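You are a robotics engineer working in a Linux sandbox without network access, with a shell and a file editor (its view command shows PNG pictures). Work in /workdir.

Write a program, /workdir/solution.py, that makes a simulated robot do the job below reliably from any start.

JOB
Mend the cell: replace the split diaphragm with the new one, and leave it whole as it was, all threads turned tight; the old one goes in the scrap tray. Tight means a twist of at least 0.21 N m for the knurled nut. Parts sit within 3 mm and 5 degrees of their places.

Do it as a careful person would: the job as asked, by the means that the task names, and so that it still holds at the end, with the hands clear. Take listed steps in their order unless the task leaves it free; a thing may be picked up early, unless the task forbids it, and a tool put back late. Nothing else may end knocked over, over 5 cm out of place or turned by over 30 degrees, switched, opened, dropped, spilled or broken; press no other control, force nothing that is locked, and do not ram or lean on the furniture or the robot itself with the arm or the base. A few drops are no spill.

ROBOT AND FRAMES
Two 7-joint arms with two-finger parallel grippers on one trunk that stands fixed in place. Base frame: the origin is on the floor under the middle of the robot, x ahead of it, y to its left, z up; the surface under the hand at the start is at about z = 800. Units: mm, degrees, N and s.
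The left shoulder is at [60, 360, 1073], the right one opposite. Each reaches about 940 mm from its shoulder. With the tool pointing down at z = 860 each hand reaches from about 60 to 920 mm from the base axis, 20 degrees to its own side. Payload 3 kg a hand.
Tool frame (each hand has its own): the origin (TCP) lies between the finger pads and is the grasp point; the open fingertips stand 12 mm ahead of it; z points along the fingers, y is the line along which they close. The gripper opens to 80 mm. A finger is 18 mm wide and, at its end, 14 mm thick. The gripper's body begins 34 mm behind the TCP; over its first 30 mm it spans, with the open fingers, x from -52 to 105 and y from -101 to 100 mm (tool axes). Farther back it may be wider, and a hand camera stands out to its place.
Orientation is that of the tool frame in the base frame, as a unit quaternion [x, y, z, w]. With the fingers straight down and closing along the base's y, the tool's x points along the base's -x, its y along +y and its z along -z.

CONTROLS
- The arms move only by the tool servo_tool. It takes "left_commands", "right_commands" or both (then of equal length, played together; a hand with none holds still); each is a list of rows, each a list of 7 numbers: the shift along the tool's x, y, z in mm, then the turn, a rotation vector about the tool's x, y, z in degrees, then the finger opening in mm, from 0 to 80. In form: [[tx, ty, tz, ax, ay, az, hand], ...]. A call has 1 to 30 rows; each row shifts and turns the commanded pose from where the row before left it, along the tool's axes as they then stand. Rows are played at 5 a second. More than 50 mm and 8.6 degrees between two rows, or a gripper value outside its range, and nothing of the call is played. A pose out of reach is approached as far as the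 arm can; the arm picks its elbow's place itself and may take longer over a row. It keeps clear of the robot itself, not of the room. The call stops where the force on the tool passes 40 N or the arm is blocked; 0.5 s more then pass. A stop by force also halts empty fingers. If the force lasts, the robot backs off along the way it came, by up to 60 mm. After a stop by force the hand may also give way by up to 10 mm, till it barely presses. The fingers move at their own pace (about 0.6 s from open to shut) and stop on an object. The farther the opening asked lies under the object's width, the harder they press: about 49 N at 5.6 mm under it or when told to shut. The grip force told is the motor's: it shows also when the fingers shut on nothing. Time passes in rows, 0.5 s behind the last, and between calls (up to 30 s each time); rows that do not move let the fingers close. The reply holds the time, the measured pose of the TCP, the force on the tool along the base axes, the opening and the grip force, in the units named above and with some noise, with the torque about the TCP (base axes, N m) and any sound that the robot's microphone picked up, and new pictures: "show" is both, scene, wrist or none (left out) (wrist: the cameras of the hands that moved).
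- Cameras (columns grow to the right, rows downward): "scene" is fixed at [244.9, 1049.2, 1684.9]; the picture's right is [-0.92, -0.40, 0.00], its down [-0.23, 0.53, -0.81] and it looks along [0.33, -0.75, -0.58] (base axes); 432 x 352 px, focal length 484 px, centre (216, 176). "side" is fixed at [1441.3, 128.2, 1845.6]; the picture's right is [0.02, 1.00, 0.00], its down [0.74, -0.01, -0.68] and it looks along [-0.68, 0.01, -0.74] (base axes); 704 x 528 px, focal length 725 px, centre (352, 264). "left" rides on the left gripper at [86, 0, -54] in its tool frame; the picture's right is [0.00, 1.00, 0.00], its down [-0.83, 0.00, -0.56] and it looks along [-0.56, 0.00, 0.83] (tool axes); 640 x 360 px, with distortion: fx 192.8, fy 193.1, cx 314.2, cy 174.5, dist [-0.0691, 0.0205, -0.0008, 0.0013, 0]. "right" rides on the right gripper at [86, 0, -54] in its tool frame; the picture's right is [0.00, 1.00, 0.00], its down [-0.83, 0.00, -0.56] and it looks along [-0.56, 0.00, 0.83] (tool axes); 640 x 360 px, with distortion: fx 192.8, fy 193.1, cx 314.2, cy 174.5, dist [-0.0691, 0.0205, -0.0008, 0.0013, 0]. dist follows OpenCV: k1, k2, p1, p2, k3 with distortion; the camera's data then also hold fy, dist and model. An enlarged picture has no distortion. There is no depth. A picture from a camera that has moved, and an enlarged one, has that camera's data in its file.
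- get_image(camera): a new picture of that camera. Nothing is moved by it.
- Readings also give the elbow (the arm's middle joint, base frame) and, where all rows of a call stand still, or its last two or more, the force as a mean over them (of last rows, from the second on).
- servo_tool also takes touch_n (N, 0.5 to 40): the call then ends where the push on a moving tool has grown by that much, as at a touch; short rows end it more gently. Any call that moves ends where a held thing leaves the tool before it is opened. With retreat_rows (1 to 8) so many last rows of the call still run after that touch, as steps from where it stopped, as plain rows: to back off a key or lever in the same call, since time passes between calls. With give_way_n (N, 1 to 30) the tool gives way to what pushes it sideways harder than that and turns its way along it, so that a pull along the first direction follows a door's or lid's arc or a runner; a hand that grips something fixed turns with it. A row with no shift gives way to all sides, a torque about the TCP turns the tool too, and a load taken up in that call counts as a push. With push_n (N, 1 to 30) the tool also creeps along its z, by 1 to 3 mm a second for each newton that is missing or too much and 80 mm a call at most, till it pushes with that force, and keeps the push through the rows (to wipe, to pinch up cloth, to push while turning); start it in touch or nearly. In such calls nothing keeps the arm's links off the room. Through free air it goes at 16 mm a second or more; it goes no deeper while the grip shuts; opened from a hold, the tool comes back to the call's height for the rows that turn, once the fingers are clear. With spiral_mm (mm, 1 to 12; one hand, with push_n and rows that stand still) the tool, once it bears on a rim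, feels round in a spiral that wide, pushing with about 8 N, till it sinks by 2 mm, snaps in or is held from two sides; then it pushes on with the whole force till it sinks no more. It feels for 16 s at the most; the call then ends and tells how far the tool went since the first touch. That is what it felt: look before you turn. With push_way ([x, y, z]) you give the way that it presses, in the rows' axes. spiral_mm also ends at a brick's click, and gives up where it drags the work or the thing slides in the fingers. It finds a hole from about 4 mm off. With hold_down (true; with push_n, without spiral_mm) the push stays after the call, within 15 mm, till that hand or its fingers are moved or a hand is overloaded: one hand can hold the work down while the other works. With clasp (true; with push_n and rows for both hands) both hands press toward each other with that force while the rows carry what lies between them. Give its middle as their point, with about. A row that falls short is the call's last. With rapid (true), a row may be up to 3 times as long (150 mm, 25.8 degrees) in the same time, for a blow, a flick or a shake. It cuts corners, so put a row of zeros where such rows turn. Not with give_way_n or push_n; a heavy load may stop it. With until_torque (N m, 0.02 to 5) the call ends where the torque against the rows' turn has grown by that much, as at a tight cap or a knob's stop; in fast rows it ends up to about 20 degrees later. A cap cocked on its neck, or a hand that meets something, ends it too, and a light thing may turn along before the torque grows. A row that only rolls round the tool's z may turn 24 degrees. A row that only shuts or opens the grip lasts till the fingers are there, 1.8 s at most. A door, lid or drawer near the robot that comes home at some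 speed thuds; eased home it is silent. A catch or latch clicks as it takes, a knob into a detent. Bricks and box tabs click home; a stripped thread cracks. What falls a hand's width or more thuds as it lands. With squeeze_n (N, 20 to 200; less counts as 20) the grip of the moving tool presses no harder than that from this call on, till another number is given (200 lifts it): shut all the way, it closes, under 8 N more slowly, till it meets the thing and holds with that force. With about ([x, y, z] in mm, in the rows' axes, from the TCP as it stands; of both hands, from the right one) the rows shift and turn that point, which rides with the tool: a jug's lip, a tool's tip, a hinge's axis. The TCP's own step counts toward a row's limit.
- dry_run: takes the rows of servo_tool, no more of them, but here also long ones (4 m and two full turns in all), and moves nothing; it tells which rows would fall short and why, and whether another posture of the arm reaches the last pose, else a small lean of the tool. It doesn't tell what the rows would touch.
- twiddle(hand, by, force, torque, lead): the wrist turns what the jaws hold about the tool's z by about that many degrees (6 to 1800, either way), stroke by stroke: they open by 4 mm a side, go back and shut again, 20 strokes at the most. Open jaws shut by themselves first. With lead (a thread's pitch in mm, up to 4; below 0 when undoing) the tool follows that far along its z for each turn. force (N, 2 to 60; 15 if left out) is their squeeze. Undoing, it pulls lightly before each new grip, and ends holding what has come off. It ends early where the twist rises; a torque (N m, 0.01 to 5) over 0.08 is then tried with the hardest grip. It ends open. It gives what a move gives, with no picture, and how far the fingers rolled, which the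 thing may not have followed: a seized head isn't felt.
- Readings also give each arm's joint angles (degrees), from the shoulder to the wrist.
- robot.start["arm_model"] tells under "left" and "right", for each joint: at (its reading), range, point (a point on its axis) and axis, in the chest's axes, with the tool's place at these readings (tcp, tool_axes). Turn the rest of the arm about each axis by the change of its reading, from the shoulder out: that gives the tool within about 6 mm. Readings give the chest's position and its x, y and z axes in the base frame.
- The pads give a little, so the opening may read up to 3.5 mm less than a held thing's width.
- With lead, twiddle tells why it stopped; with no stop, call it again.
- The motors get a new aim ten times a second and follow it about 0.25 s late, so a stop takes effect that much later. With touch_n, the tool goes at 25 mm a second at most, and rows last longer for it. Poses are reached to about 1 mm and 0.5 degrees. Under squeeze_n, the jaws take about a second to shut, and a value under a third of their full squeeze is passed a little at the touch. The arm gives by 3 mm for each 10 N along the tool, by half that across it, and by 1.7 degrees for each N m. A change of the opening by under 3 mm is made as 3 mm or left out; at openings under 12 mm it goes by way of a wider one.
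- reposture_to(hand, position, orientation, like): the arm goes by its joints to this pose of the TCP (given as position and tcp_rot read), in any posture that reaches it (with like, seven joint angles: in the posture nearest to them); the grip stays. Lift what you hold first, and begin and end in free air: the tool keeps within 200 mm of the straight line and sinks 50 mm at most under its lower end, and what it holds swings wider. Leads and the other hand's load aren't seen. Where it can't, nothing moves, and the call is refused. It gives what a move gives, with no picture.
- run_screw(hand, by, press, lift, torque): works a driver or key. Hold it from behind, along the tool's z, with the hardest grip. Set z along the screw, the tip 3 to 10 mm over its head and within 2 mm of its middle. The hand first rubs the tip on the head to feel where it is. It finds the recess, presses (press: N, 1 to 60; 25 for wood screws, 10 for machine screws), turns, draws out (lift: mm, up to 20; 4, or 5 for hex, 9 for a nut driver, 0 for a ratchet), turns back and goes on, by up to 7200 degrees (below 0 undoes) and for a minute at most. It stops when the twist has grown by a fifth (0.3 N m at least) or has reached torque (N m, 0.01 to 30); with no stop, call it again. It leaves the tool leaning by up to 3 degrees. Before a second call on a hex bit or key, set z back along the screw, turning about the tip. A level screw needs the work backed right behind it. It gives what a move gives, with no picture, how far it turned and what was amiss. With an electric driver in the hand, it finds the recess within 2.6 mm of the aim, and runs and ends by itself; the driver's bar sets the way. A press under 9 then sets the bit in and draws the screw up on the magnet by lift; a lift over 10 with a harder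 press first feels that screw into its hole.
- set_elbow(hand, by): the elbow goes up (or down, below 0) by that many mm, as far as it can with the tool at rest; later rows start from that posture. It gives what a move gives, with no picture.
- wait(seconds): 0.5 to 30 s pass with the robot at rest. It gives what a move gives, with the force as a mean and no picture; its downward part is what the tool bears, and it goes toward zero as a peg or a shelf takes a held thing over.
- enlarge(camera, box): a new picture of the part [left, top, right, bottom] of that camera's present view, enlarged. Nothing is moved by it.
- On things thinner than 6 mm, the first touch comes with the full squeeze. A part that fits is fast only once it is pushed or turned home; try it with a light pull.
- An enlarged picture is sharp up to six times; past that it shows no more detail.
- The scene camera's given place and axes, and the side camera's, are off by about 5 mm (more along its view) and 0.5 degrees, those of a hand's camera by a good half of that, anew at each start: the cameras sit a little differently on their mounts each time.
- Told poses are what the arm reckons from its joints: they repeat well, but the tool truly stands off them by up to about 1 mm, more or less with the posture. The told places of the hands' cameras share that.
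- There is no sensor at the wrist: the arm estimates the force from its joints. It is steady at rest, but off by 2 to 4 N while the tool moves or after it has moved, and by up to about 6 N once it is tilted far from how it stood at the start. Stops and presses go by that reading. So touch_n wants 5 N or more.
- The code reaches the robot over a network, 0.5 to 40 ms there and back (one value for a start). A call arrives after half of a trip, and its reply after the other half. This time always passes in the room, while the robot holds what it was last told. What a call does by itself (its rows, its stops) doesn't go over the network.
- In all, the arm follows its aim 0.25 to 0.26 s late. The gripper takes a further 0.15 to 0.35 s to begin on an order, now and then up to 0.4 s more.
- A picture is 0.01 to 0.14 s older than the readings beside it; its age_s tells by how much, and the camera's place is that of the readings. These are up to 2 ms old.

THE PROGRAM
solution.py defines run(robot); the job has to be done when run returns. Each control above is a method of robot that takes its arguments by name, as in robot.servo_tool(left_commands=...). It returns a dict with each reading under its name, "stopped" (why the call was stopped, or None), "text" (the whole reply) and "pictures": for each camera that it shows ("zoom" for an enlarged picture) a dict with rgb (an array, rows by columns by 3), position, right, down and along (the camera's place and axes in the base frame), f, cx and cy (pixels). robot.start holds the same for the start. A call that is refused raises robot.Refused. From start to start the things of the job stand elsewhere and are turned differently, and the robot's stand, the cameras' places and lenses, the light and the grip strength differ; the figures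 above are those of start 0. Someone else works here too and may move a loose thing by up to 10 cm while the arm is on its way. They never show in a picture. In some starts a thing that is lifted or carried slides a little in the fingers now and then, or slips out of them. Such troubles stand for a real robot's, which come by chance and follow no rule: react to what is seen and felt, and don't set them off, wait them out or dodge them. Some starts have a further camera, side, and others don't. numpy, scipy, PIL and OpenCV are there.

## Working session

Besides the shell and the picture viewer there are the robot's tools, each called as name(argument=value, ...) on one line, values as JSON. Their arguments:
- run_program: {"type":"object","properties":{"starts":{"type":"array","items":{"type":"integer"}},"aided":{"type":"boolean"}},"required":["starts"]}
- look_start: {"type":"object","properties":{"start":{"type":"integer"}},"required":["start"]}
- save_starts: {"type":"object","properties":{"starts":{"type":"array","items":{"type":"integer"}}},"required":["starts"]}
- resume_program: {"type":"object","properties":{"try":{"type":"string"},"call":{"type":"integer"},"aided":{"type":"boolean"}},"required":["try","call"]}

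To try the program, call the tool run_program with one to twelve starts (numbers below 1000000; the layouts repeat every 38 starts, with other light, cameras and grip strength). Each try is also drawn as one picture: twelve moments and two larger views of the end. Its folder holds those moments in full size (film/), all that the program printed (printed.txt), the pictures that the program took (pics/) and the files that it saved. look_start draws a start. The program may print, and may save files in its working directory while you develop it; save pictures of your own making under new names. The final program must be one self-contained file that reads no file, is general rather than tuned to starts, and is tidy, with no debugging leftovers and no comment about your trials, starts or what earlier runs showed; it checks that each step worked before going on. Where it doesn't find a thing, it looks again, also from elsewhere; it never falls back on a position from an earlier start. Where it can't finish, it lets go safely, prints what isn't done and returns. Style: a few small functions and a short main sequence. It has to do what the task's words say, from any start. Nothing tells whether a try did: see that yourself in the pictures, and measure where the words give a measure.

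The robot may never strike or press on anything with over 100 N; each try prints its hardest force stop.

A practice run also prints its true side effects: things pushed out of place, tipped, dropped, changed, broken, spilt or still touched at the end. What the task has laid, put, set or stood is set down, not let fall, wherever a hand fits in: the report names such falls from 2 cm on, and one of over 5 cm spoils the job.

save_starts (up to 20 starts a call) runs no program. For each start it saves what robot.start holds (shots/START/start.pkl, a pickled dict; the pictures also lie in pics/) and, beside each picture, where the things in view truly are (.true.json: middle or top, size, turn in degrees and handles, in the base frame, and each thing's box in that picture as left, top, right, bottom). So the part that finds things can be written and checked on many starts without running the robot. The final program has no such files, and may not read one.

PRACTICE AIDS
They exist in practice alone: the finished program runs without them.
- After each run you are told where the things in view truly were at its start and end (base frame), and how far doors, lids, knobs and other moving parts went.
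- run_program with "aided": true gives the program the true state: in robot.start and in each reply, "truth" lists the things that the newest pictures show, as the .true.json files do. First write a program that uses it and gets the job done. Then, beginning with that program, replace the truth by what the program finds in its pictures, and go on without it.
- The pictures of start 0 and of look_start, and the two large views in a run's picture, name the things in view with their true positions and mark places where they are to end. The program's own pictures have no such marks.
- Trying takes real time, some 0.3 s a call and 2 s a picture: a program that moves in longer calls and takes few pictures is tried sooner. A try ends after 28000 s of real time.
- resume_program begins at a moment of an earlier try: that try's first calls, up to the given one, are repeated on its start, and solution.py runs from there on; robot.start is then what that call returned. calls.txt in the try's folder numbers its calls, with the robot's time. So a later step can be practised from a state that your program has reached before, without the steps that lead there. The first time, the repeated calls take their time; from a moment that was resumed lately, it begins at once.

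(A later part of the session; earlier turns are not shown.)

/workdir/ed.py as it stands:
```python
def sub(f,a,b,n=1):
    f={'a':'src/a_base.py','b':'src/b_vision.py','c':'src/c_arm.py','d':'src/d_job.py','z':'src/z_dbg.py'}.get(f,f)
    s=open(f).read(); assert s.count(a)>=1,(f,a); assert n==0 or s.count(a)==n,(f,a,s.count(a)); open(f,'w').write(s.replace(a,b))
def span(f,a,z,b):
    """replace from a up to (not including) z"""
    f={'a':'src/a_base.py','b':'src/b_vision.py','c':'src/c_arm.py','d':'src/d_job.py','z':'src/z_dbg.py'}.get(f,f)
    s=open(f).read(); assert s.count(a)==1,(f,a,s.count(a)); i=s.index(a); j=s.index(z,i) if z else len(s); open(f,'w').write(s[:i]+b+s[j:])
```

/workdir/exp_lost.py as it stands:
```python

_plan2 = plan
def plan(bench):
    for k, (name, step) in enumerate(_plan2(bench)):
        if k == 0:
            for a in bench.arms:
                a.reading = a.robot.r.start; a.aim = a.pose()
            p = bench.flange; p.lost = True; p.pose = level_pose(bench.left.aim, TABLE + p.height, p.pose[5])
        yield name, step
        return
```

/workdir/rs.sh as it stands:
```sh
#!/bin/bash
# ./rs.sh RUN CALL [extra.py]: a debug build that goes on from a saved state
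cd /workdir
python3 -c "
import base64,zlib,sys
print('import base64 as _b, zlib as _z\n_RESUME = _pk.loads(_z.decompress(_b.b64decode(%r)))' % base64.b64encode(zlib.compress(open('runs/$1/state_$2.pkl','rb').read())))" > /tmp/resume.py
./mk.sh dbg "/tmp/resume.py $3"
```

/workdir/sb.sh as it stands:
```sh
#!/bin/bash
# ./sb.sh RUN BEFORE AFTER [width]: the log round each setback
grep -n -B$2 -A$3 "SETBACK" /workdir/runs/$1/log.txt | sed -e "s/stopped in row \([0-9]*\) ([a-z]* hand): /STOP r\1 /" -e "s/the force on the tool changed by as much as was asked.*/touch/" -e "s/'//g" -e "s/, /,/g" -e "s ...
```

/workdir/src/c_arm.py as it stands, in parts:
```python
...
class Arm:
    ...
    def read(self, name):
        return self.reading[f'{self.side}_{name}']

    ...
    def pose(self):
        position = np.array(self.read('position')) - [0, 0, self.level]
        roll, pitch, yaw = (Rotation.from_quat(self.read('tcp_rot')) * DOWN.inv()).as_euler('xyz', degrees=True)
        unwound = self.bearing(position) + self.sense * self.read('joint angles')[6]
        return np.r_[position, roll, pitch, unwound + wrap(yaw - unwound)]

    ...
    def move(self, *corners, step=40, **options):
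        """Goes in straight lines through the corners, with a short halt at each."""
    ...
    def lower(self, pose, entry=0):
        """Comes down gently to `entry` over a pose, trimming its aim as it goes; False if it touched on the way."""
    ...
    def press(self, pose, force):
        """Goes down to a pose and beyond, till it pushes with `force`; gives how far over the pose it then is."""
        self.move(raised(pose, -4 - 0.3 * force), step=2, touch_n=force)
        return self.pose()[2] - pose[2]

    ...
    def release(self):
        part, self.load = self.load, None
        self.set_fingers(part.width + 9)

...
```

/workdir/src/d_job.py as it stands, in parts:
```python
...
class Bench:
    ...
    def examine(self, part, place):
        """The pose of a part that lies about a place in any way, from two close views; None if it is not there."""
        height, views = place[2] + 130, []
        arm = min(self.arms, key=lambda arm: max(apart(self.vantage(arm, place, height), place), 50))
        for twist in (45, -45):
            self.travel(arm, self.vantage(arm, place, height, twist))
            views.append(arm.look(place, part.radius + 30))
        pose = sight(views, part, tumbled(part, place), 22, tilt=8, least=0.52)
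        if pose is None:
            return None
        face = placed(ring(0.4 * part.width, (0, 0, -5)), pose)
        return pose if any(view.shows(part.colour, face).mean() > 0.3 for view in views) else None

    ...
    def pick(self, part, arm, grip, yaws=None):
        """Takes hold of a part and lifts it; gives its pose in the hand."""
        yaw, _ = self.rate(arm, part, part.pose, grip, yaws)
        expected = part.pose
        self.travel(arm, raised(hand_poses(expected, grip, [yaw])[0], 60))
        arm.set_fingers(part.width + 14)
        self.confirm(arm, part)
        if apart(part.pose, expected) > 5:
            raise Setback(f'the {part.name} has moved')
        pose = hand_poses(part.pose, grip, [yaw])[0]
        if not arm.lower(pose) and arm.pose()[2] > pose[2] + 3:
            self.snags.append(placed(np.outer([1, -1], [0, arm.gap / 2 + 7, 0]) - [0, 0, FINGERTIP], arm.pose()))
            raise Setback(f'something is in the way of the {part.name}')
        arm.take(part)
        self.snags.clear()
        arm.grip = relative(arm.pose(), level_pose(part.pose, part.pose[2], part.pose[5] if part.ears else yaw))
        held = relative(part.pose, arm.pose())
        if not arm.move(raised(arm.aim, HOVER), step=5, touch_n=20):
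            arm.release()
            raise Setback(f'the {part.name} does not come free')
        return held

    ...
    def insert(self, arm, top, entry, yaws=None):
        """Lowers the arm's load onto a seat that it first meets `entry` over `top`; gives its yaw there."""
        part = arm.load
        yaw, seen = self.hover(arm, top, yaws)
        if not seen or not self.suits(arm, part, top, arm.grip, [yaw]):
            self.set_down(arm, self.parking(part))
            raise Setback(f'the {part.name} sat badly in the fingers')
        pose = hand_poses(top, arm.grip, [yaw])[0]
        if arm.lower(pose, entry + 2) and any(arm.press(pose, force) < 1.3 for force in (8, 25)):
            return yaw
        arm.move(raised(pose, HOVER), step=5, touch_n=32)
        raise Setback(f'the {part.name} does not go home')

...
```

```bash
cd /workdir && cat > /tmp/e.py <<'E'
from ed import *
sub('d',"""        if arm.lower(pose, entry + 2) and any(arm.press(pose, force) < 1.3 for force in (8, 25)):
            return yaw
""","""        if part.soft:   # it slides home only once it is let go and round again
            entered = arm.lower(pose, entry - 2.5) or arm.pose()[2] < pose[2] + entry + 1.5
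        else:
            entered = arm.lower(pose, entry + 2) and any(arm.press(pose, force) < 1.3 for force in (8, 20))
        if entered:
            return yaw
""")
sub('d',"""touch_n=20):
            arm.release()
""","""touch_n=20):
            arm.move(pose, step=5, touch_n=25)
            arm.release()
""")
E
PYTHONPATH=. python3 /tmp/e.py; python3 - <<'E'
import re
s=open('/workdir/exp_ins.py').read()
s=re.sub(r"for name, c in \(.*\):\n","for name, c in (('C', dict(under=9, squeeze=45)), ('C2', dict(under=10, squeeze=200)), ('C3', dict(under=8.3, squeeze=200))):\n",s)
open('/workdir/exp_ins.py','w').write(s)
E
./rs.sh 027_start400 201 exp_ins.py
```

```text
1410 solution.py
```

resume_program(try="027_start400", call=201, aided=true)

```text
start 400: the program ran to its end; ended at 1599 s after 847 calls; force stops 1, the hardest at 40 N; side effects: none; picture: runs/032_start400/film.png
truly, at the start (base frame, mm): new diaphragm middle [683.0, 108.0, 805.0], turned 130.0 degrees; clamp flange middle [761.0, 234.0, 869.0], turned -88.0 degrees; knurled nut middle [802.0, 235.0, 876.0], turned -88.0 degrees; knurled nut middle [723.0, 185.0, 876.0], turned -88.0 degrees; knurled nut middle [719.0, 279.0, 876.0], turned -88.0 degrees; split diaphragm middle [748.0, 233.0, 852.0], turned -88.0 degrees; scrap tray top [813.0, 44.0, 803.0], turned -6.0 degrees; scrap tray middle [813.0, 44.0, 815.0], turned -6.0 degrees
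truly, at the end (base frame, mm): new diaphragm middle [608.0, 233.0, 805.0], turned -12.0 degrees; clamp flange middle [770.0, 483.0, 810.0], turned -90.0 degrees; knurled nut middle [648.0, 373.0, 810.0], turned -130.0 degrees; knurled nut middle [657.0, 443.0, 810.0], turned -98.0 degrees; knurled nut middle [719.0, 382.0, 810.0], turned -160.0 degrees; split diaphragm middle [813.0, 45.0, 809.0], turned -70.0 degrees; scrap tray top [814.0, 43.0, 803.0], turned -6.0 degrees
A try to C 0 failed: the new diaphragm does not come free.
A try to C 3 failed: the new diaphragm slipped out of the fingers.
A try to C2 6 failed: the new diaphragm does not come free.
A try to C2 6 failed: the new diaphragm does not sit right.
A try to C2 6 failed: the new diaphragm sat badly in the fingers.
The cell is mended.
```

```bash
cd /workdir; python3 ins.py 032 | cut -c13-; grep -E "FELT" runs/032_start400/log.txt | sed -E 's/.*FELT \[[^]]*\] ([-0-9.]*).*/\1/' | tr '\n' ' '; echo; grep -n -B2 "limit at" runs/032_start400/log.txt | cut -c1-200; ./sb.sh 032_start400 5 0 200
```

```text
 C 0 dz-10.0 ( 0.4 -0.4 869.2 o43.3 g5.1) 
 C 1 dz-9.0 ( 0.1  0.5 867.7 o45.1 g3.4) 
 C 2 dz-10.6 ( 1.1 -0.1 870.1 o43.9 g4.6) 
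 C 3 dz-7.8 (-0.1  0.4 868.0 o43.5 g4.0) 
 C 4 dz-8.1 (-0.1 -0.1 868.3 o43.7 g4.4) 
 C 5 dz-9.1 (-0.2  0.6 869.1 o44.5 g3.8) 
 C 6 dz-8.8 (-0.1 -0.4 868.1 o44.3 g4.5) 
 C2 0 dz-8.8 ( 0.1 -0.0 867.9 o43.0 g4.7) 
 C2 1 dz-9.6 ( 0.2  0.4 869.2 o43.9 g5.1) 
 C2 2 dz-9.1 (-0.4  0.1 868.1 o42.8 g5.5) 
 C2 3 dz-9.1 (-0.5 -0.2 868.6 o43.3 g4.8) 
 C2 4 dz-8.2 ( 0.1 -0.0 867.5 o43.0 g5.5) 
 C2 5 dz-8.3 ( 0.0  0.1 868.6 o43.0 g4.7) 
 C2 6 dz-9.3 (-0.2  0.2 869.2 o44.7 g3.8) FAIL
 C2 6 dz-8.9 (-148.7 74.1 819.5 o52.7 g39.5) (-148.5 73.7 818.6 o52.7 g39.4) 
 C2 6 dz-8.9 (-0.3 -0.4 868.5 o42.6 g5.2) 
 C3 0 dz-9.6 ( 0.1 -0.2 869.0 o44.3 g4.2) 
 C3 1 dz-9.4 (-0.1  0.0 868.9 o44.9 g4.3) 
 C3 2 dz-9.4 (-0.4 -0.3 868.9 o44.3 g4.5) 
 C3 3 dz-9.5 (-0.4  0.3 869.2 o45.6 g3.6) 
 C3 4 dz-10.1 ( 0.2 -0.8 869.5 o44.3 g4.6) 
 C3 5 dz-9.0 ( 0.1  0.3 868.2 o44.3 g4.5) 
 C3 6 dz-10.4 ( 0.4  0.1 869.7 o44.7 g4.8) 
-0.10 -0.10 0.00 -0.30 0.00 -0.10 -0.20 -0.10 -0.10 0.10 0.00 0.00 0.10 0.10 -0.10 -0.10 -0.10 0.00 -0.20 0.10 -0.20 
453-1006.5 SIGHT #629 new diaphragm 1 near [607.86 233.1  846.  ] -> OK mid [607.35 233.02 840.41] tilt [  1. 117.] yaw -13 q94% e8  [('new diaph', [607.0, 233.0, 841.0], 0)]
454-1008.5   #630 l 7 {'touch_n': 6} p [607.5, 233.4, 822.2] F [-0.7, 0.7, -0.3] T [-0.15, -0.09, 0.09] o 52.9 41.0 j [7, 26, 5, 125, -4, 29, 3]  
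455:1010.2   #631 l 8 {'touch_n': 6} p [607.6, 233.2, 814.0] F [0.0, -0.5, -0.9] T [-0.08, 0.05, 0.01] o 52.9 41.7 j [7, 27, 5, 125, -4, 28, 3] stopped in row 6 (left hand): the force on the tool pass
8- 406.3 #207 l 2 {touch_n: 8} p [683.7,108.2,814.8] F [-0.4,0.8,-1.3] o 67.6 0.0 j [28,41,-7,98,7,42,86] 
9- 408.5 #208 l 1 {squeeze_n: 45} p [683.7,108.2,815.0] F [-0.8,0.6,-1.4] o 45.1 4.8 j [28,41,-7,98,7,42,86] STOP r1 the held thing left the tool; the commanded pose is now the 
10- 409.1 #209 l 9 {touch_n: 20} p [683.5,108.1,819.8] F [-0.1,1.7,-3.0] o 44.9 3.9 j [28,41,-7,98,7,42,86] STOP r2 the held thing left the tool; the commanded pose is now the 
11- 410.2 #210 l 3 {touch_n: 25} p [683.7,108.2,814.6] F [0.3,0.4,-0.3] o 44.9 3.6 j [28,41,-7,98,7,41,86] 
12- 411.4 #211 l 1 {} p [683.7,108.2,814.6] F [0.5,0.5,-0.6] o 63.0 0.0 j [28,41,-7,98,7,41,86] 
13: 411.4 SETBACK the new diaphragm does not come free
--
134- 574.1 #326 l 11 {touch_n: 8} p [608.1,232.1,825.3] F [0.8,0.9,0.3] o 68.5 0.1 j [9,26,4,124,-3,30,2] 
135- 575.3 #327 l 3 {touch_n: 8} p [607.8,232.1,817.8] F [1.1,2.3,0.5] o 68.5 0.0 j [9,26,4,124,-3,29,2] 
136- 576.2 #328 l 2 {touch_n: 8} p [607.5,232.2,814.3] F [0.4,1.7,0.7] o 68.5 0.0 j [9,27,4,124,-4,29,2] 
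137- 577.4 #329 l 1 {squeeze_n: 45} p [607.6,232.2,814.6] F [0.6,1.7,1.2] o 43.3 4.0 j [9,27,4,124,-4,29,2] 
138- 579.7 #330 l 9 {touch_n: 20} p [608.0,232.8,849.2] F [0.5,-0.4,-1.3] o 43.3 0.1 j [9,22,4,125,-3,33,2] 
139: 579.7 SETBACK the new diaphragm slipped out of the fingers
--
543-1124.7 #714 l 2 {touch_n: 8} p [607.6,233.0,814.1] F [1.4,2.1,0.0] o 68.0 0.0 j [10,27,3,124,-3,29,2] [stops so far: 1,the hardest at 40 N]
544-1126.6 #715 l 1 {squeeze_n: 200} p [607.4,232.8,814.1] F [2.1,2.4,-1.2] o 44.5 3.6 j [10,27,3,124,-3,28,2] [stops so far: 1,the hardest at 40 N]
545-1128.6 #716 l 9 {touch_n: 20} p [606.9,232.5,849.0] F [0.7,1.1,-1.9] o 42.8 5.6 j [10,22,4,125,-3,32,2] STOP r9 the held thing left the tool; the commanded pose is now the [stops so far: 1,the har
546-1131.0 #717 l 9 {touch_n: 25} p [607.2,232.7,814.5] F [0.7,2.9,1.8] o 42.8 5.4 j [10,27,3,125,-3,28,2] [stops so far: 1,the hardest at 40 N]
547-1132.1 #718 l 1 {} p [607.3,232.3,813.6] F [1.0,2.1,-0.1] o 63.0 0.0 j [10,27,3,125,-3,28,2] [stops so far: 1,the hardest at 40 N]
548:1132.1 SETBACK the new diaphragm does not come free
--
560-1150.4 #730 l 3 {touch_n: 8} p [746.8,233.3,871.4] F [-0.4,2.0,-0.5] o 44.7 3.9 j [10,40,1,91,-1,50,13] [stops so far: 1,the hardest at 40 N]
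561-1151.4 #731 l 2 {touch_n: 8} p [747.1,233.4,869.2] F [-2.4,1.6,2.7] o 44.7 3.8 j [10,40,1,91,-1,49,13] [stops so far: 1,the hardest at 40 N]
562-1152.9 #732 l 1 {} p [747.0,233.4,869.2] F [-0.6,1.9,-1.5] o 62.8 0.1 j [10,40,1,91,-1,49,13] [stops so far: 1,the hardest at 40 N]
563-1154.5 #733 l 5 {} p [747.2,233.6,927.3] F [1.2,1.1,-1.5] o 62.8 0.1 j [10,35,1,90,-1,55,13] [stops so far: 1,the hardest at 40 N]
564-1154.5 SIGHT #734 new diaphragm 1 near [747.86 233.1 858. ] -> OK mid [753.91 234.49 849.1 ] tilt [ 0. -129.] yaw 2 q54% e4 [(new diaph,[748.0,237.0,856.0],11)]
565:1154.5 SETBACK the new diaphragm does not sit right
--
578-1174.4 #747 l 8 {touch_n: 6} p [590.9,312.4,819.5] F [0.7,-0.6,-1.4] o 52.7 39.5 j [12,23,-6,130,-15,28,14] [stops so far: 1,the hardest at 40 N]
579-1175.6 #748 l 8 {touch_n: 6} p [591.1,312.0,818.6] F [0.8,0.3,-0.5] o 52.7 39.4 j [12,23,-6,130,-15,28,14] STOP r3 touch
580-1176.6 #749 l 1 {} p [590.7,313.1,819.2] F [2.0,1.4,1.2] o 62.6 0.1 j [12,23,-6,130,-15,28,14] [stops so far: 1,the hardest at 40 N]
581-1178.1 #750 l 5 {} p [590.5,312.4,878.4] F [2.0,0.2,-2.1] o 62.8 0.0 j [12,15,-5,130,-14,35,12] [stops so far: 1,the hardest at 40 N]
582-1178.1 SIGHT #751 new diaphragm 1 near [587.86 313.1 811. ] -> OK mid [581.92 313.23 805.56] tilt [ 1. 168.] yaw -6 q90% e7 [(new diaph,[582.0,314.0,805.0],0)]
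583:1178.1 SETBACK the new diaphragm sat badly in the fingers
```

```bash
cd /workdir && sed -i 's/tilt=8, least=0.52/tilt=8, least=0.57/' src/d_job.py && ./rs.sh 027_start400 167 exp_lost.py
```

```text
1394 solution.py
```

resume_program(try="026_start400", call=192, aided=true)

```text
start 400: the program ran to its end; ended at 524 s after 68 calls; force stops 0; side effects: none; picture: runs/033_start400/film.png
truly, at the start (base frame, mm): new diaphragm middle [683.0, 108.0, 805.0], turned 130.0 degrees; clamp flange middle [761.0, 234.0, 869.0], turned -88.0 degrees; knurled nut middle [802.0, 235.0, 876.0], turned -88.0 degrees; knurled nut middle [723.0, 185.0, 876.0], turned -88.0 degrees; knurled nut middle [719.0, 279.0, 876.0], turned -88.0 degrees; split diaphragm middle [748.0, 233.0, 852.0], turned -88.0 degrees; scrap tray top [813.0, 44.0, 803.0], turned -6.0 degrees; scrap tray middle [813.0, 44.0, 815.0], turned -6.0 degrees
truly, at the end (base frame, mm): new diaphragm middle [683.0, 108.0, 805.0], turned 130.0 degrees; clamp flange middle [771.0, 483.0, 810.0], turned -92.0 degrees; knurled nut middle [647.0, 373.0, 810.0], turned -126.0 degrees; knurled nut middle [656.0, 443.0, 810.0], turned -98.0 degrees; knurled nut middle [718.0, 383.0, 810.0], turned -160.0 degrees; split diaphragm middle [748.0, 233.0, 852.0], turned -88.0 degrees; scrap tray top [813.0, 44.0, 803.0], turned -6.0 degrees
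The cell is mended.
```

```bash
cd /workdir && cat mk.sh && wc -l src/*.py && cat src/a_base.py src/b_vision.py
```

```text
#!/bin/bash
# ./mk.sh        -> final file;  ./mk.sh dbg [extra.py] -> with logging
cd /workdir
cat src/a_base.py src/b_vision.py src/c_arm.py src/d_job.py > solution.py
[ "$1" = dbg ] && cat src/z_dbg.py $2 >> solution.py
python3 -m py_compile solution.py && wc -l solution.py
  271 src/a_base.py
  314 src/b_vision.py
  167 src/c_arm.py
  545 src/d_job.py
   85 src/z_dbg.py
 1382 total
"""Mends the bursting cell: opens it, scraps the split diaphragm, fits the new one and screws it up tight.

Units are mm, degrees and N. A pose is (x, y, z, roll, pitch, yaw) of a frame whose z points up: a part's frame
lies in the middle of its top, a hand's frame at the TCP, with the hand's camera on its -x side.
"""
from contextlib import suppress
from dataclasses import dataclass, replace
from functools import cached_property, partial
from itertools import product
from operator import itemgetter

import cv2
import numpy as np
from scipy.optimize import least_squares
from scipy.spatial.transform import Rotation

TABLE, PLATE, BODY, BOSS, STUD_TIP = 800, 808, 845, 855, 877.5
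DIAPHRAGM_SEAT, FLANGE_SEAT, NUT_SEAT, NUT_LOOSE = 858, 879, 886, 894
TRAY_FLOOR, TRAY_RIM, TRAY_SIZE = 803, 830, (110, 130)
LEAFLET_WIDTH, LEAFLET_HEIGHT, LEAFLET_DEPTH = 420, 265, 147
TABLE_FRONT, TABLE_BACK, TABLE_SIDE = 420, 260, 460   # how far the free table reaches from the cell
STUD_CIRCLE, PITCH, THREAD = 54, 1.25, 2200
RELAY = 500, 0   # a place on the table that both hands reach
OVERHEAD, HOVER, FINGERTIP = 1100, 35, 12
TIGHT = 0.3   # N m, with a margin for the noise of the readings
TRIES = 7
SLIGHT_LEANS = (0, 6, -6, 12, -12)
LEANS = SLIGHT_LEANS + (20, -20, -30, -40)
PITCHES = -20, 48   # how far a hand near the table can lean towards its camera and away from it
FIRST = itemgetter(0)
DOWN = Rotation.from_euler('y', 180, degrees=True)

# Colours as bounds on redness, yellowness and brightness, in logarithms against the table's grey.
ORANGE = (0.03, 0.18, -1.5), (0.5, 1.2, 1.0)
RED = (0.28, -0.25, -1.8), (3.0, 0.22, 1.0)
BRASS = (-1.0, 0.08, -1.8), (0.0, 2.0, 1.5)
BROWN = (0.05, 0.08, -2.0), (0.22, 0.4, 1.0)
BLACK = (-0.2, -0.25, -3.0), (0.12, 0.2, -0.25)
STEEL = (-0.15, -0.2, -2.0), (0.15, 0.15, 1.5)


class Setback(Exception):
    """A step went wrong in a way that another try may mend."""


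@dataclass(eq=False)
class Part:
    name: str
    walls: tuple         # round walls: radius and depth under the top at their upper and at their lower end
    width: float         # between the fingers
    height: float
    radius: float        # of the room that it takes up
    colour: tuple
    ears: bool = False   # it has three ears with holes for the studs
    soft: bool = False   # it turns oval between the fingers
    pose: np.ndarray = None
    lost: bool = False

    @property
    def rims(self):
        return [radius for radius, depth, _, _ in self.walls if depth == 0]


def make_nut():
    walls = (4.25, 0, 4.25, 19), (4.25, 19, 5.25, 20), (13.6, 0, 13.8, 12), (9, 12, 8.7, 20)
    return Part('nut', walls, 27.5, 20, 14, BRASS)


def make_flange():
    return Part('flange', ((17.3, 0, 17.3, 21), (23.5, 0, 24, 13)), 48, 21, 68, STEEL, ears=True)


def make_diaphragm(name, colour):
    return Part(name, ((26.2, 0, 27, 11), (24, 11, 24, 11)), 54, 11, 27, colour, soft=True)


# Geometry

def attitude(pose):
    return Rotation.from_euler('xyz', pose[..., 3:], degrees=True)


def placed(points, pose):
    """Points given in the frame of a pose, in the base frame."""
    return points @ attitude(pose).as_matrix().T + pose[:3]


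def relative(pose, frame):
    """A pose as it stands in the frame of another."""
    back = attitude(frame).inv()
    return np.r_[back.apply(pose[:3] - frame[:3]), (back * attitude(pose)).as_euler('xyz', degrees=True)]


def absolute(pose, frame):
    """A pose given in the frame of another, in the base frame."""
    return relative(pose, relative(np.zeros(6), frame))


def level_pose(point, height, yaw=0):
    return np.array([point[0], point[1], height, 0, 0, yaw], float)


def raised(pose, by):
    return pose + [0, 0, by, 0, 0, 0]


def wrap(angle, period=360):
    return (angle + period / 2) % period - period / 2


def heading(angle):
    angle = np.radians(angle)
    return np.stack([np.cos(angle), np.sin(angle), np.zeros_like(angle)], -1)


def apart(first, second):
    return np.linalg.norm(first[..., :2] - second[..., :2], axis=-1)


def three_around(pose):
    return pose[:3] + STUD_CIRCLE * heading(pose[5] + np.array([0, 120, 240]))


def ring(radius, centre=(0, 0, 0), middle=0, span=360):
    """Points of a level arc, each paired with a close neighbour that gives the arc's direction there."""
    count = int(np.sqrt(radius) * span / 25)
    angles = middle + span * ((np.arange(count) + 0.5) / count - 0.5)
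    return np.asarray(centre) + radius * heading(angles[:, None] + [0, 0.1])


def round_edges(part):
    """The edges of a part's walls, in its frame."""
    corners = np.unique(np.reshape(part.walls, (-1, 2)), axis=0)
    return np.vstack([ring(radius, (0, 0, -depth)) for radius, depth in corners])


def ear_edges(part):
    edges = [np.empty((0, 2, 3))]
    for angle in (0, 120, 240) if part.ears else ():
        ear = STUD_CIRCLE * heading(angle) - [0, 0, 13]
        edges += [ring(4.7, ear), ring(13.6, ear, angle, 200)]
    return np.vstack(edges)


def body(part, pose):
    """Points on a part that has this pose."""
    disc = [ring(radius, (0, 0, -13)) for radius in (29, 35) if part.ears]
    return placed(np.vstack([round_edges(part), ear_edges(part), *disc])[:, 0], pose)


def lowest(part, pose):
    return body(part, pose)[:, 2].min()


def blocked(part, points, eye):
    """Which points, in a part's frame, have some of the part between them and the eye."""
    rays = np.linspace(points, points + (eye - points) * part.width / np.linalg.norm(eye), 25)[1:]
    walls, radius, depth = np.array(part.walls), np.hypot(rays[..., :1], rays[..., 1:2]), -rays[..., 2:]
    walls_around = (radius < walls[:, ::2].min(1)) & (depth > walls[:, 1]) & (depth <= walls[:, 3])
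    return (walls_around.sum(2) % 2).any(0)


def outline(part, pose, eye):
    """The edges and flanks of a part's walls, in its frame, that show clearly to an eye when it has this pose."""
    eye, edges = (eye - pose[:3]) @ attitude(pose).as_matrix(), round_edges(part)
    hidden = [blocked(part, edges[:, 0], eye + [0, 0, sway * np.linalg.norm(eye)]) for sway in (-0.15, 0.15)]
    lines = [edges[~np.any(hidden, 0)]]
    for upper_radius, top, radius, bottom in part.walls:
        shares = np.linspace(0.15, 0.85, (bottom - top) // 2)[:, None, None] + [[0], [0.01]]
        for side in (1, -1) if np.hypot(*eye[:2]) > 1.1 * radius else ():
            angle = np.degrees(np.arctan2(eye[1], eye[0]) + side * np.arccos(radius / np.hypot(*eye[:2])))
            flank = (upper_radius + shares * (radius - upper_radius)) * heading(angle) - (top + shares * (bottom - top)) * [0, 0, 1]
            lines.append(flank[~blocked(part, flank[:, 0], eye)])
    lines = np.vstack(lines)
    sharp = ~blocked(part, lines[:, 0], -eye) | (np.hypot(*lines[:, 0, :2].T) < 0.9 * part.radius)
    return lines[sharp] if part.soft and sharp.sum() > 20 else lines


def middle_of(part, pose):
    return placed(np.array([0, 0, -part.height / 2]), pose)


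def tipped(part, middle, tilt, yaw):
    """The pose of a part about this middle whose top is tipped towards its -x side."""
    pose = np.r_[middle[:3], 0, -tilt, yaw]
    return np.r_[2 * pose[:3] - middle_of(part, pose), pose[3:]]


def overturned(part, yaw=0):
    """The pose, in a part's own frame, of the part turned upside down."""
    return np.array([0, 0, -part.height, 180, 0, yaw], float)


def tilt_of(pose):
    """The tilt of a part, and the yaw at which `tipped` gives it."""
    x, y, z = attitude(pose).as_matrix()[:, 2]
    return np.degrees([np.arctan2(np.hypot(x, y), z), np.arctan2(-y, -x)])


def sheet(corner, along, across, step):
    """A grid of points over a parallelogram."""
    first, second = (np.linspace(0, np.array(side), int(np.linalg.norm(side) / step) + 2) for side in (along, across))
    return (corner + first[:, None] + second).reshape(-1, 3)


def border(length, width):
    """Points along the edge of a level rectangle about the origin."""
    corners = np.array([[1, 1, 0], [-1, 1, 0], [-1, -1, 0], [1, -1, 0], [1, 1, 0]]) * [length / 2, width / 2, 0]
    return np.linspace(corners[:-1], corners[1:], 24).reshape(-1, 3)


def fixtures():
    """Points on the cell and on the bounds of its table, about the floor under the cell."""
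    rings = [ring(radius, (0, 0, top)) for radius, top in ((67, BODY), (23, BOSS))]
    for stud in three_around(np.zeros(6)):
        rings += [ring(9, stud + [0, 0, FLANGE_SEAT - 21]), ring(4, stud + [0, 0, STUD_TIP])]
    fitting = sheet([-8, -102, 833], [16, 0, 0], [0, 35, 0], 8)
    bounds = [sheet([70, side * (TABLE_SIDE + 45), TABLE], [330, 0, 0], [0, 0, 450], 25) for side in (1, -1)]
    return np.vstack([np.vstack(rings)[:, 0], fitting, border(170, 178) + [0, 0, PLATE], *bounds])


def nominal_grip(lean, depth=9):
    """Pose of the hand in a part's frame when the fingertips reach `depth` down its sides."""
    sine, cosine = np.sin(np.radians(lean)), np.cos(np.radians(lean))
    return np.array([-FINGERTIP * sine, 0, FINGERTIP * cosine + 9 * abs(sine) - depth, 0, -lean, 0])


def tumbled_grip(part, yaw, pitch):
    """For a hand turned thus: its grip on a tumbled part, its pitch to set that down, and how awkward it all is."""
    x, y, z = attitude(np.r_[0, 0, 0, 0, pitch, yaw]).inv().apply(attitude(part.pose).as_matrix()[:, 2])
    offset = np.array([0, 0, max(3.5, 10.5 * abs(z))]) - 6 * np.array([x, y, z])
    grip = absolute(np.r_[offset, 0, 0, 0], np.r_[0, 0, 0, 0, pitch, 0])
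    end = np.clip(-np.arctan2(x, z), *np.radians(PITCHES))
    left_to_topple = 0 if part.soft and z < -0.98 else np.arccos(np.clip(z * np.cos(end) - x * np.sin(end), -1, 1))
    awkwardness = np.inf if part.soft and abs(y) > 0.7 else left_to_topple + np.arccos(min(abs(z), 1))
    return grip, *np.degrees([end, awkwardness])


def turns(part, top):
    """The yaws that a part may have at `top`; None for any."""
    return top[5] + np.arange(-360, 361, 360) if part.ears else None


def hand_poses(top, grip, yaws):
    """Poses of a hand that has this grip on a level part at `top`, with the part turned to each of the yaws."""
    yaws = np.asarray(yaws, float)
    poses = np.tile(grip, (len(yaws), 1))
    poses[:, :3] = top[:3] + grip[0] * heading(yaws) + grip[1] * heading(yaws + 90) + [0, 0, grip[2]]
    poses[:, 5] += yaws
    return poses


def clearance(poses, points, gap, load=None):
    """For each pose, the distance (40 at most) from the points to the hand, opened by `gap`, and to its load."""
    boxes = [[(-9, gap / 2, -FINGERTIP), (9, gap / 2 + 14, 6)],
             [(-10, gap / 2, 6), (10, gap / 2 + 21, 17)],
             [(-11, gap / 2, 17), (11, gap / 2 + 26, 34)],
             [(-32, 0, 34), (32, 104, 100)],
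             [(30, 0, 50), (52, 20, 90)],
             [(-117, 0, 43), (-30, 24, 100)],
             [(-60, 0, 100), (60, 60, 320)]]
    if load:
        boxes.append([(-load.radius, 0, -load.height - 6), (load.radius, load.radius, 0)])
    low, high = np.array(boxes, float).transpose(1, 0, 2)[:, :, None]
    result = []
    for pose, axes in zip(poses, attitude(poses).as_matrix()):
        local = (points - pose[:3]) @ axes
        local = local[np.abs(local[:, :2]).max(1) < 160]
        local[:, 1] = np.abs(local[:, 1])
        result.append(np.linalg.norm(np.maximum(np.maximum(low - local, local - high), 0), axis=2).min(initial=40))
    return np.array(result)


# Vision

class View:
    """A picture of a hand's camera. `mount` corrects the told camera pose: three turns and three shifts."""

    def __init__(self, picture, mount, grey=None):
        self.picture, self.mount, self.grey = picture, mount, grey
        self.axes = np.array([picture['right'], picture['down'], picture['along']], float)
        self.eye = picture['position'] + mount[3:] @ self.axes

    @cached_property
    def rgb(self):
        return np.asarray(self.picture['rgb'], np.float32)

    @cached_property
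    def smooth(self):
        return cv2.GaussianBlur(self.rgb, (0, 0), 1)

    def project(self, points, mount=None):
        lens, mount = self.picture, self.mount if mount is None else mount
        local = (points - lens['position']) @ self.axes.T - mount[3:]
        local = local @ Rotation.from_rotvec(mount[:3], degrees=True).as_matrix()
        x, y = np.moveaxis(np.clip(local[..., :2] / np.maximum(local[..., 2:], 1e-3), -3, 3), -1, 0)
        if 'dist' in lens:
            k1, k2, p1, p2, k3 = lens['dist']
            r2 = x * x + y * y
            k = 1 + r2 * (k1 + r2 * (k2 + r2 * k3))
            x, y = x * k + 2 * p1 * x * y + p2 * (r2 + 2 * x * x), y * k + p1 * (r2 + 2 * y * y) + 2 * p2 * x * y
        return np.stack([lens['f'] * x + lens['cx'], lens.get('fy', lens['f']) * y + lens['cy']], -1) - 0.5

    def cast(self, points, height):
        """Where the lines of sight through the points meet a level plane."""
        return self.eye + (points - self.eye) * (height - self.eye[2]) / (points[..., 2:] - self.eye[2])

    def misses(self, points, place):
        """By how much the lines of sight through the points miss a place."""
        rays = points - self.eye
        return np.linalg.norm(np.cross(rays, place[:3] - self.eye), axis=-1) / np.linalg.norm(rays, axis=-1)

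    def sample(self, points):
        """The colours seen at a grid of points; NaN outside the picture."""
        return pixels_at(self.rgb, self.project(points))

    def shows(self, colour, points):
        red, green, blue = np.moveaxis(np.log(self.sample(points) + 8) - np.log(self.grey + 8), -1, 0)
        tint = np.stack([red - green - (green - blue) / 2, green - blue, (red + green + blue) / 3], -1)
        return ((tint > colour[0]) & (tint < colour[1])).all(-1).astype(np.float32)

    def normals(self, edges, mount=None):
        """The pixels of an outline, and its normals there."""
        pixels, neighbours = np.moveaxis(self.project(edges, mount), 1, 0)
        normals = (neighbours - pixels)[:, ::-1] * [1, -1]
        return pixels, normals / (np.linalg.norm(normals, axis=1, keepdims=True) + 1e-12)

    def agreement(self, edges):
        """For each point of an outline: 1 where the picture has an edge along it, -1 where one runs across it."""
        pixels, normals = self.normals(edges)
        ways = np.stack([normals, normals[:, ::-1] * [1, -1]])
        ahead, behind = (np.log(pixels_at(self.smooth, pixels + sign * ways) + 20) for sign in (1, -1))
        along, across = np.nan_to_num(((ahead - behind) ** 2).sum(2))
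        return (along - across) / (along + across + 0.004)

    def nearest_edges(self, edges, reach, mount):
        """For each point of an outline: the edge in the picture within `reach` mm, its normal and a weight."""
        pixels, normals = self.normals(edges, mount)
        span = max(2, reach * self.picture['f'] / np.linalg.norm(edges[:, 0] - self.eye, axis=1).mean())
        steps = np.arange(-int(2 * span) - 2, int(2 * span) + 3) / 2
        across = pixels_at(self.smooth, pixels[:, None] + steps[:, None] * normals[:, None], cv2.INTER_CUBIC)
        slope = np.linalg.norm(across[:, 2:] - across[:, :-2], axis=2) / (20 + across.mean((1, 2)))[:, None]
        slope = np.nan_to_num(slope)
        before, here, after = slope[:, :-2], slope[:, 1:-1], slope[:, 2:]
        merit = (here >= before) * (here > after) * here * np.exp(-(steps[2:-2] / span) ** 2)
        best = np.arange(len(edges)), merit.argmax(1)
        offsets = (steps[2:-2] + 0.25 * (before - after) / np.minimum(before - 2 * here + after, -1e-9))[best]
        found = merit[best] > 0.02
        return pixels + np.where(found, offsets, 0)[:, None] * normals, normals, found * np.minimum(1, here[best] / 0.15)


def pixels_at(image, places, interpolation=cv2.INTER_LINEAR):
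    return cv2.remap(image, places.astype(np.float32), None, interpolation, borderValue=(np.nan,) * 3)


def grid(centre, half, step):
    """A level square of points; its rows run along x and its columns along y."""
    offsets = step * np.arange(-int(half / step), int(half / step) + 1)
    return centre[:3] + np.stack(np.meshgrid(offsets, offsets, [0.0], indexing='ij'), -1)[:, :, 0]


def edge_field(view, points):
    """The edges on a grid as complex numbers: their angle is twice that of the slope, their size up to 1."""
    along_x, along_y = np.gradient(cv2.GaussianBlur(np.log(view.sample(points) + 20), (0, 0), 1), axis=(0, 1))
    field = np.nan_to_num(((along_x + 1j * along_y) ** 2).sum(2))
    return field / (np.abs(field) + 0.002)


def correlate(field, kernel):
    return cv2.filter2D(field.real, -1, kernel.real) + cv2.filter2D(field.imag, -1, kernel.imag)


def rim_score(view, points, radii):
    """How well round edges of these radii fit about each point of a grid, from -1 to 1."""
    step = np.linalg.norm(points[1, 0] - points[0, 0])
    offsets = grid(np.zeros(3), max(radii) / step + 4, 1) @ [1, 1j, 0]
    bands = [np.exp(-(np.abs(offsets) - radius / step) ** 2) for radius in radii]
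    kernel = np.mean([band / band.sum() for band in bands], 0) * np.exp(2j * np.angle(offsets))
    return correlate(edge_field(view, points), kernel)


def outline_score(view, points, edges, middle):
    """How well an outline fits when its middle is slid to each point of a grid."""
    edges = (view.cast(edges, middle[2]) - middle) / (points[1, 0, 0] - points[0, 0, 0])
    cells = np.round(edges[:, 0, :2]).astype(int)
    size = np.abs(cells).max(initial=0) + 2
    kernel = np.zeros((2 * size + 1,) * 2, complex)
    np.add.at(kernel, tuple(cells.T + size), -np.exp(2j * np.angle((edges[:, 1] - edges[:, 0]) @ [1, 1j, 0])))
    return cv2.GaussianBlur(correlate(edge_field(view, points), kernel / np.sqrt(len(cells) + 1)), (0, 0), 0.8)


def match(views, part, guess, half, oval):
    """Slides a part about a guess, with two views also up and down: the best score within `half`, and its pose."""
    middle, step = middle_of(part, guess), part.width / 48
    points, results = grid(middle, half + 0.7 * part.width, step), []
    outside = apart(points, middle) > half
    scores = [outline_score(view, points, placed(outline(part, guess, view.eye) * [1, oval, 1], guess), middle)
              for view in views]
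    for rise in np.outer(np.arange(-6, 7, 1.5) if len(views) > 1 else 0, [0, 0, 1]):
        shifts = [np.round((middle - view.cast(middle + rise, middle[2]))[:2] / step).astype(int) for view in views]
        total = np.where(outside, -np.inf, sum(np.roll(score, shift, (0, 1)) for score, shift in zip(scores, shifts)))
        results.append((total.max(), guess + np.r_[points.reshape(-1, 3)[total.argmax()] + rise - middle, 0, 0, 0]))
    return max(results, key=FIRST)


def band_mean(mask, points, inner, outer):
    """The mean of a mask between two radii about each point of a grid."""
    step = points[1, 0, 0] - points[0, 0, 0]
    distance = np.linalg.norm(grid(np.zeros(3), outer, step), axis=2)
    band = ((distance >= inner) & (distance <= outer)).astype(np.float32)
    return cv2.filter2D(mask, -1, band / band.sum())


def peaks(points, score, count, spacing):
    """The points of a grid with the highest scores, at least `spacing` from each other."""
    score, found = score.copy(), []
    for _ in range(count):
        found.append(points[np.unravel_index(score.argmax(), score.shape)])
        score[apart(points, found[-1]) < spacing] = -np.inf
    return found


def best_triangle(points, score, yaws):
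    """The pose at which three peaks of the score stand around it as the studs do, and their mean score."""
    step = points[1, 0, 0] - points[0, 0, 0]
    score = cv2.dilate(score, np.ones((2 * int(2.5 / step) + 1,) * 2))
    totals = []
    for yaw in yaws:
        shifts = np.round(three_around(level_pose((0, 0), 0, yaw))[:, :2] / step).astype(int)
        totals.append(np.mean([np.roll(score, -shift, (0, 1)) for shift in shifts], 0))
    turn, row, column = np.unravel_index(np.argmax(totals), np.shape(totals))
    return level_pose(points[row, column], points[0, 0, 2], yaws[turn]), totals[turn][row, column]


def fit(views, model, guess, leeway, reaches=(1, 0.6, 0.4, 0.4)):
    """Draws a model onto the edges in the views; gives its values and the share of its outline that was found.

    model(values) gives its outline for each view and the camera's mount; `leeway` is how far each value may be off.
    """
    values, stiffness = np.array(guess, float), 1 / np.square(leeway)
    for reach in reaches:
        outlines, mount = model(values)
        matches = [view.nearest_edges(edges, reach, mount) for view, edges in zip(views, outlines)]
        targets, normals, strength = (np.concatenate(column) for column in zip(*matches))

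        def misses(trial):
            outlines, mount = model(trial)
            pixels = np.concatenate([view.project(edges[:, 0], mount) for view, edges in zip(views, outlines)])
            return ((pixels - targets) * normals).sum(1)

        miss, change = misses(values), np.zeros(len(values))
        slopes = np.stack([(misses(values + 0.01 * unit) - miss) / 0.01 for unit in np.eye(len(values))], 1)
        for scale in np.maximum(0.5, 2 * reach * 0.8 ** np.arange(12)):
            weighted = slopes.T * strength / (1 + ((miss + slopes @ change) / scale) ** 2) ** 2
            change = np.linalg.solve(weighted @ slopes + np.diag(stiffness),
                                     -weighted @ miss - (values - guess) * stiffness)
        values += change
    return values, np.mean((np.abs(miss + slopes @ change) < 1) & (strength > 0))


def turn_ears(view, pose, near):
    """The flange's pose turned onto its three holes: of the three ways that look alike, the one closest to `near`."""
    turns = near - pose[5] + np.arange(-60, 60, 1.5)
    poses = (attitude(pose) * Rotation.from_euler('z', turns[:, None], degrees=True)).as_euler('xyz', degrees=True)
    points = placed(grid(np.array([0, 0, -13]), 75, 0.5), pose)
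    score = cv2.dilate(rim_score(view, points, (4.7, 13.6)), np.ones((5, 5)))
    holes = np.round(STUD_CIRCLE * heading(turns[:, None] + [0, 120, 240]) / 0.5).astype(int) + len(points) // 2
    return np.r_[pose[:3], poses[score[holes[..., 0], holes[..., 1]].sum(1).argmax()]]


def refine(views, part, pose, tilt, oval):
    """Fits a part's outline to the views, coarsely and then finely; gives the pose and each point's agreement."""
    def model(values):
        return [placed(edges, values) for edges in outlines], views[0].mount

    for reaches in ((part.width / 20, 1.2, 0.7), (0.8, 0.6, 0.4, 0.4)):
        outlines = [np.vstack([outline(part, pose, view.eye) * [1, oval, 1], ear_edges(part)]) for view in views]
        pose, _ = fit(views, model, pose, (3, 3, 3, tilt, tilt, 3 if part.ears else 0.01), reaches)
    return pose, np.concatenate([view.agreement(edges) for view, edges in zip(views, model(pose)[0])])


def sight(views, part, guesses, half, tilt=1, oval=1, least=0.42):
    """The pose of a part that lies within `half` of one of the guesses, or None if the views don't show it there."""
    def judged(pose):
        pose, agreement = refine(views, part, turn_ears(views[0], pose, guesses[0][5]) if part.ears else pose, tilt, oval)
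        agreement *= lowest(part, pose) > TABLE - 3
        return agreement.sum() / np.sqrt(len(agreement)), agreement.mean(), pose

    matches = sorted((match(views, part, guess, half, oval) for guess in guesses),
                     key=lambda result: (lowest(part, result[1]) < TABLE - part.radius / 4, -result[0]))
    results = [judged(pose) for _, pose in matches[:32]]
    if len(views) > 1 and part.soft:
        results.append(judged(absolute(overturned(part), max(results, key=FIRST)[2])))
    for jolt in np.random.default_rng(0).normal(0, (1.5, 1.5, 1.5, 4, 4, 0), (32 * (len(views) - 1), 6)):
        results.append(judged(max(results, key=FIRST)[2] + jolt))
    _, share, pose = max(results, key=FIRST)
    return pose if share > least else None


def tumbled(part, place):
    """Guesses at all the ways in which a part may lie about a place."""
    tilts = (0, 12, 25, 40, 56, 72, 90, 108, 126, 144, 162, 180)[:4 if part.ears else None]
    return [tipped(part, raised(place, height), tilt, place[5] + yaw) for height in (-4, 8, 20) for tilt in tilts
            for yaw in np.arange(0, 360, 360 / int(1 + 28 * np.sin(np.radians(tilt))))]


def likely_places(view, part, centre, chance):
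    """Up to three places, on the table or on the cell, that look most like the part in a wide view."""
    found = []
    for height in (TABLE, BODY + 10):
        points = grid(level_pose(centre, height + part.height), 480, 1.5)
        colour, radius = view.shows(part.colour, points), part.width / 2
        around = 0 if part.ears else band_mean(colour, points, radius + 8, radius + 16)
        patch = band_mean(colour, points, [0, *part.rims][-2], radius) - around / 2
        shape = 0.2 + np.maximum(rim_score(view, points, part.rims), 0)
        score = shape * patch * (patch > 0.15) * chance(view, points)
        found += [(score[apart(points, top) < 1].max(), top) for top in peaks(points, score, 3, 30)]
    found.sort(key=lambda result: -result[0])
    return [level_pose(top, top[2] - part.height / 2, centre[5]) for score, top in found[:3] if score > 0]


def sight_nuts(view, near):
    """The pose of the cell by its three nuts, their tops and how well they show."""
    points = grid(level_pose(near, NUT_SEAT), 110, 0.5)
    score = rim_score(view, points, make_nut().rims)
    cell, merit = best_triangle(points, score, near[5] + np.arange(-60, 60, 3))
    tops = [peaks(points, np.where(apart(points, top) < 8, score, -1), 1, 1)[0] for top in three_around(cell)]
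    return cell, np.array(tops), merit


def sight_cell(view, centre):
    """The rough pose of the cell: of the orange patches as large as its plate, the one that shows three nuts."""
    points = grid(level_pose(centre, PLATE), 450, 3)
    orange = view.shows(ORANGE, points)
    score = band_mean(orange, points, 60, 95) - band_mean(orange, points, 125, 150)
    cell, _, merit = max((sight_nuts(view, level_pose(point, NUT_SEAT)) for point in peaks(points, score, 5, 100)),
                         key=lambda result: result[2])
    return cell if merit > 0.45 else None


def calibrate(views, cell, cell_leeway):
    """The camera's mount and the cell's pose that together explain the nuts in all views."""
    guess, leeway = np.r_[np.zeros(6), cell[[0, 1, 5]]], np.r_[[0.5] * 3, [4] * 3, [cell_leeway] * 3]
    seen = np.array([view.project(sight_nuts(view, cell)[1]) for view in views])
    rims = np.vstack([ring(radius) for radius in make_nut().rims])

    def tops(values):
        return three_around(level_pose(values[6:], NUT_SEAT, values[8]))

    def misses(values):
        pixels = np.array([view.project(tops(values), values[:6]) for view in views])
        return np.r_[(pixels - seen).ravel(), (values - guess) / leeway]

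    def model(values):
        return [np.vstack([rims + top for top in tops(values)])] * len(views), values[:6]

    values, share = fit(views, model, least_squares(misses, guess, loss='soft_l1').x, leeway)
    if share < 0.5:
        raise Setback('the nuts do not show clearly')
    return values[:6], level_pose(values[6:], NUT_SEAT, values[8])


def sight_tray(view, centre):
    """The pose of the scrap tray's rim: the red patch of its size that shows at both its rim's and its foot's height."""
    points = grid(level_pose(centre, TRAY_RIM), 550, 2)
    red = view.shows(RED, points) * view.shows(RED, points - [0, 0, TRAY_RIM - TABLE - 2])
    red = cv2.morphologyEx(red.astype(np.uint8), cv2.MORPH_CLOSE, np.ones((5, 5)))
    for contour in cv2.findContours(red, cv2.RETR_EXTERNAL, cv2.CHAIN_APPROX_NONE)[0]:
        middle, sides, yaw = cv2.minAreaRect(points[contour[:, 0, 1], contour[:, 0, 0], :2].astype(np.float32))
        if np.abs(np.sort(sides) - TRAY_SIZE).max() < 14:
            return level_pose(middle, TRAY_RIM, yaw + 90 * (sides[0] > sides[1]))
    return None


def sight_leaflet(view, cell):
    """The pose of the middle of the leaflet's lower edge, which shows as a long dark line behind the cell."""
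    back, sideways = np.arange(80, 320, 2.0), np.arange(-450, 451, 3.0)
    results = []
    for yaw in np.arange(-35, 36):
        points = level_pose(cell, TABLE + 1)[:3] + back[:, None, None] * heading(yaw) + sideways[:, None] * heading(yaw + 90)
        light = np.log(view.sample(points).mean(2) + 8)
        line = np.clip(np.nan_to_num(np.minimum(light[:-8], light[8:]) - light[4:-4]), 0, 0.3)
        score = cv2.blur(line, (LEAFLET_WIDTH // 3, 1), borderType=cv2.BORDER_CONSTANT)
        results.append((score.max(), level_pose(peaks(points[4:-4], score, 1, 1)[0], TABLE, yaw)))
    return max(results, key=FIRST)[1]
```

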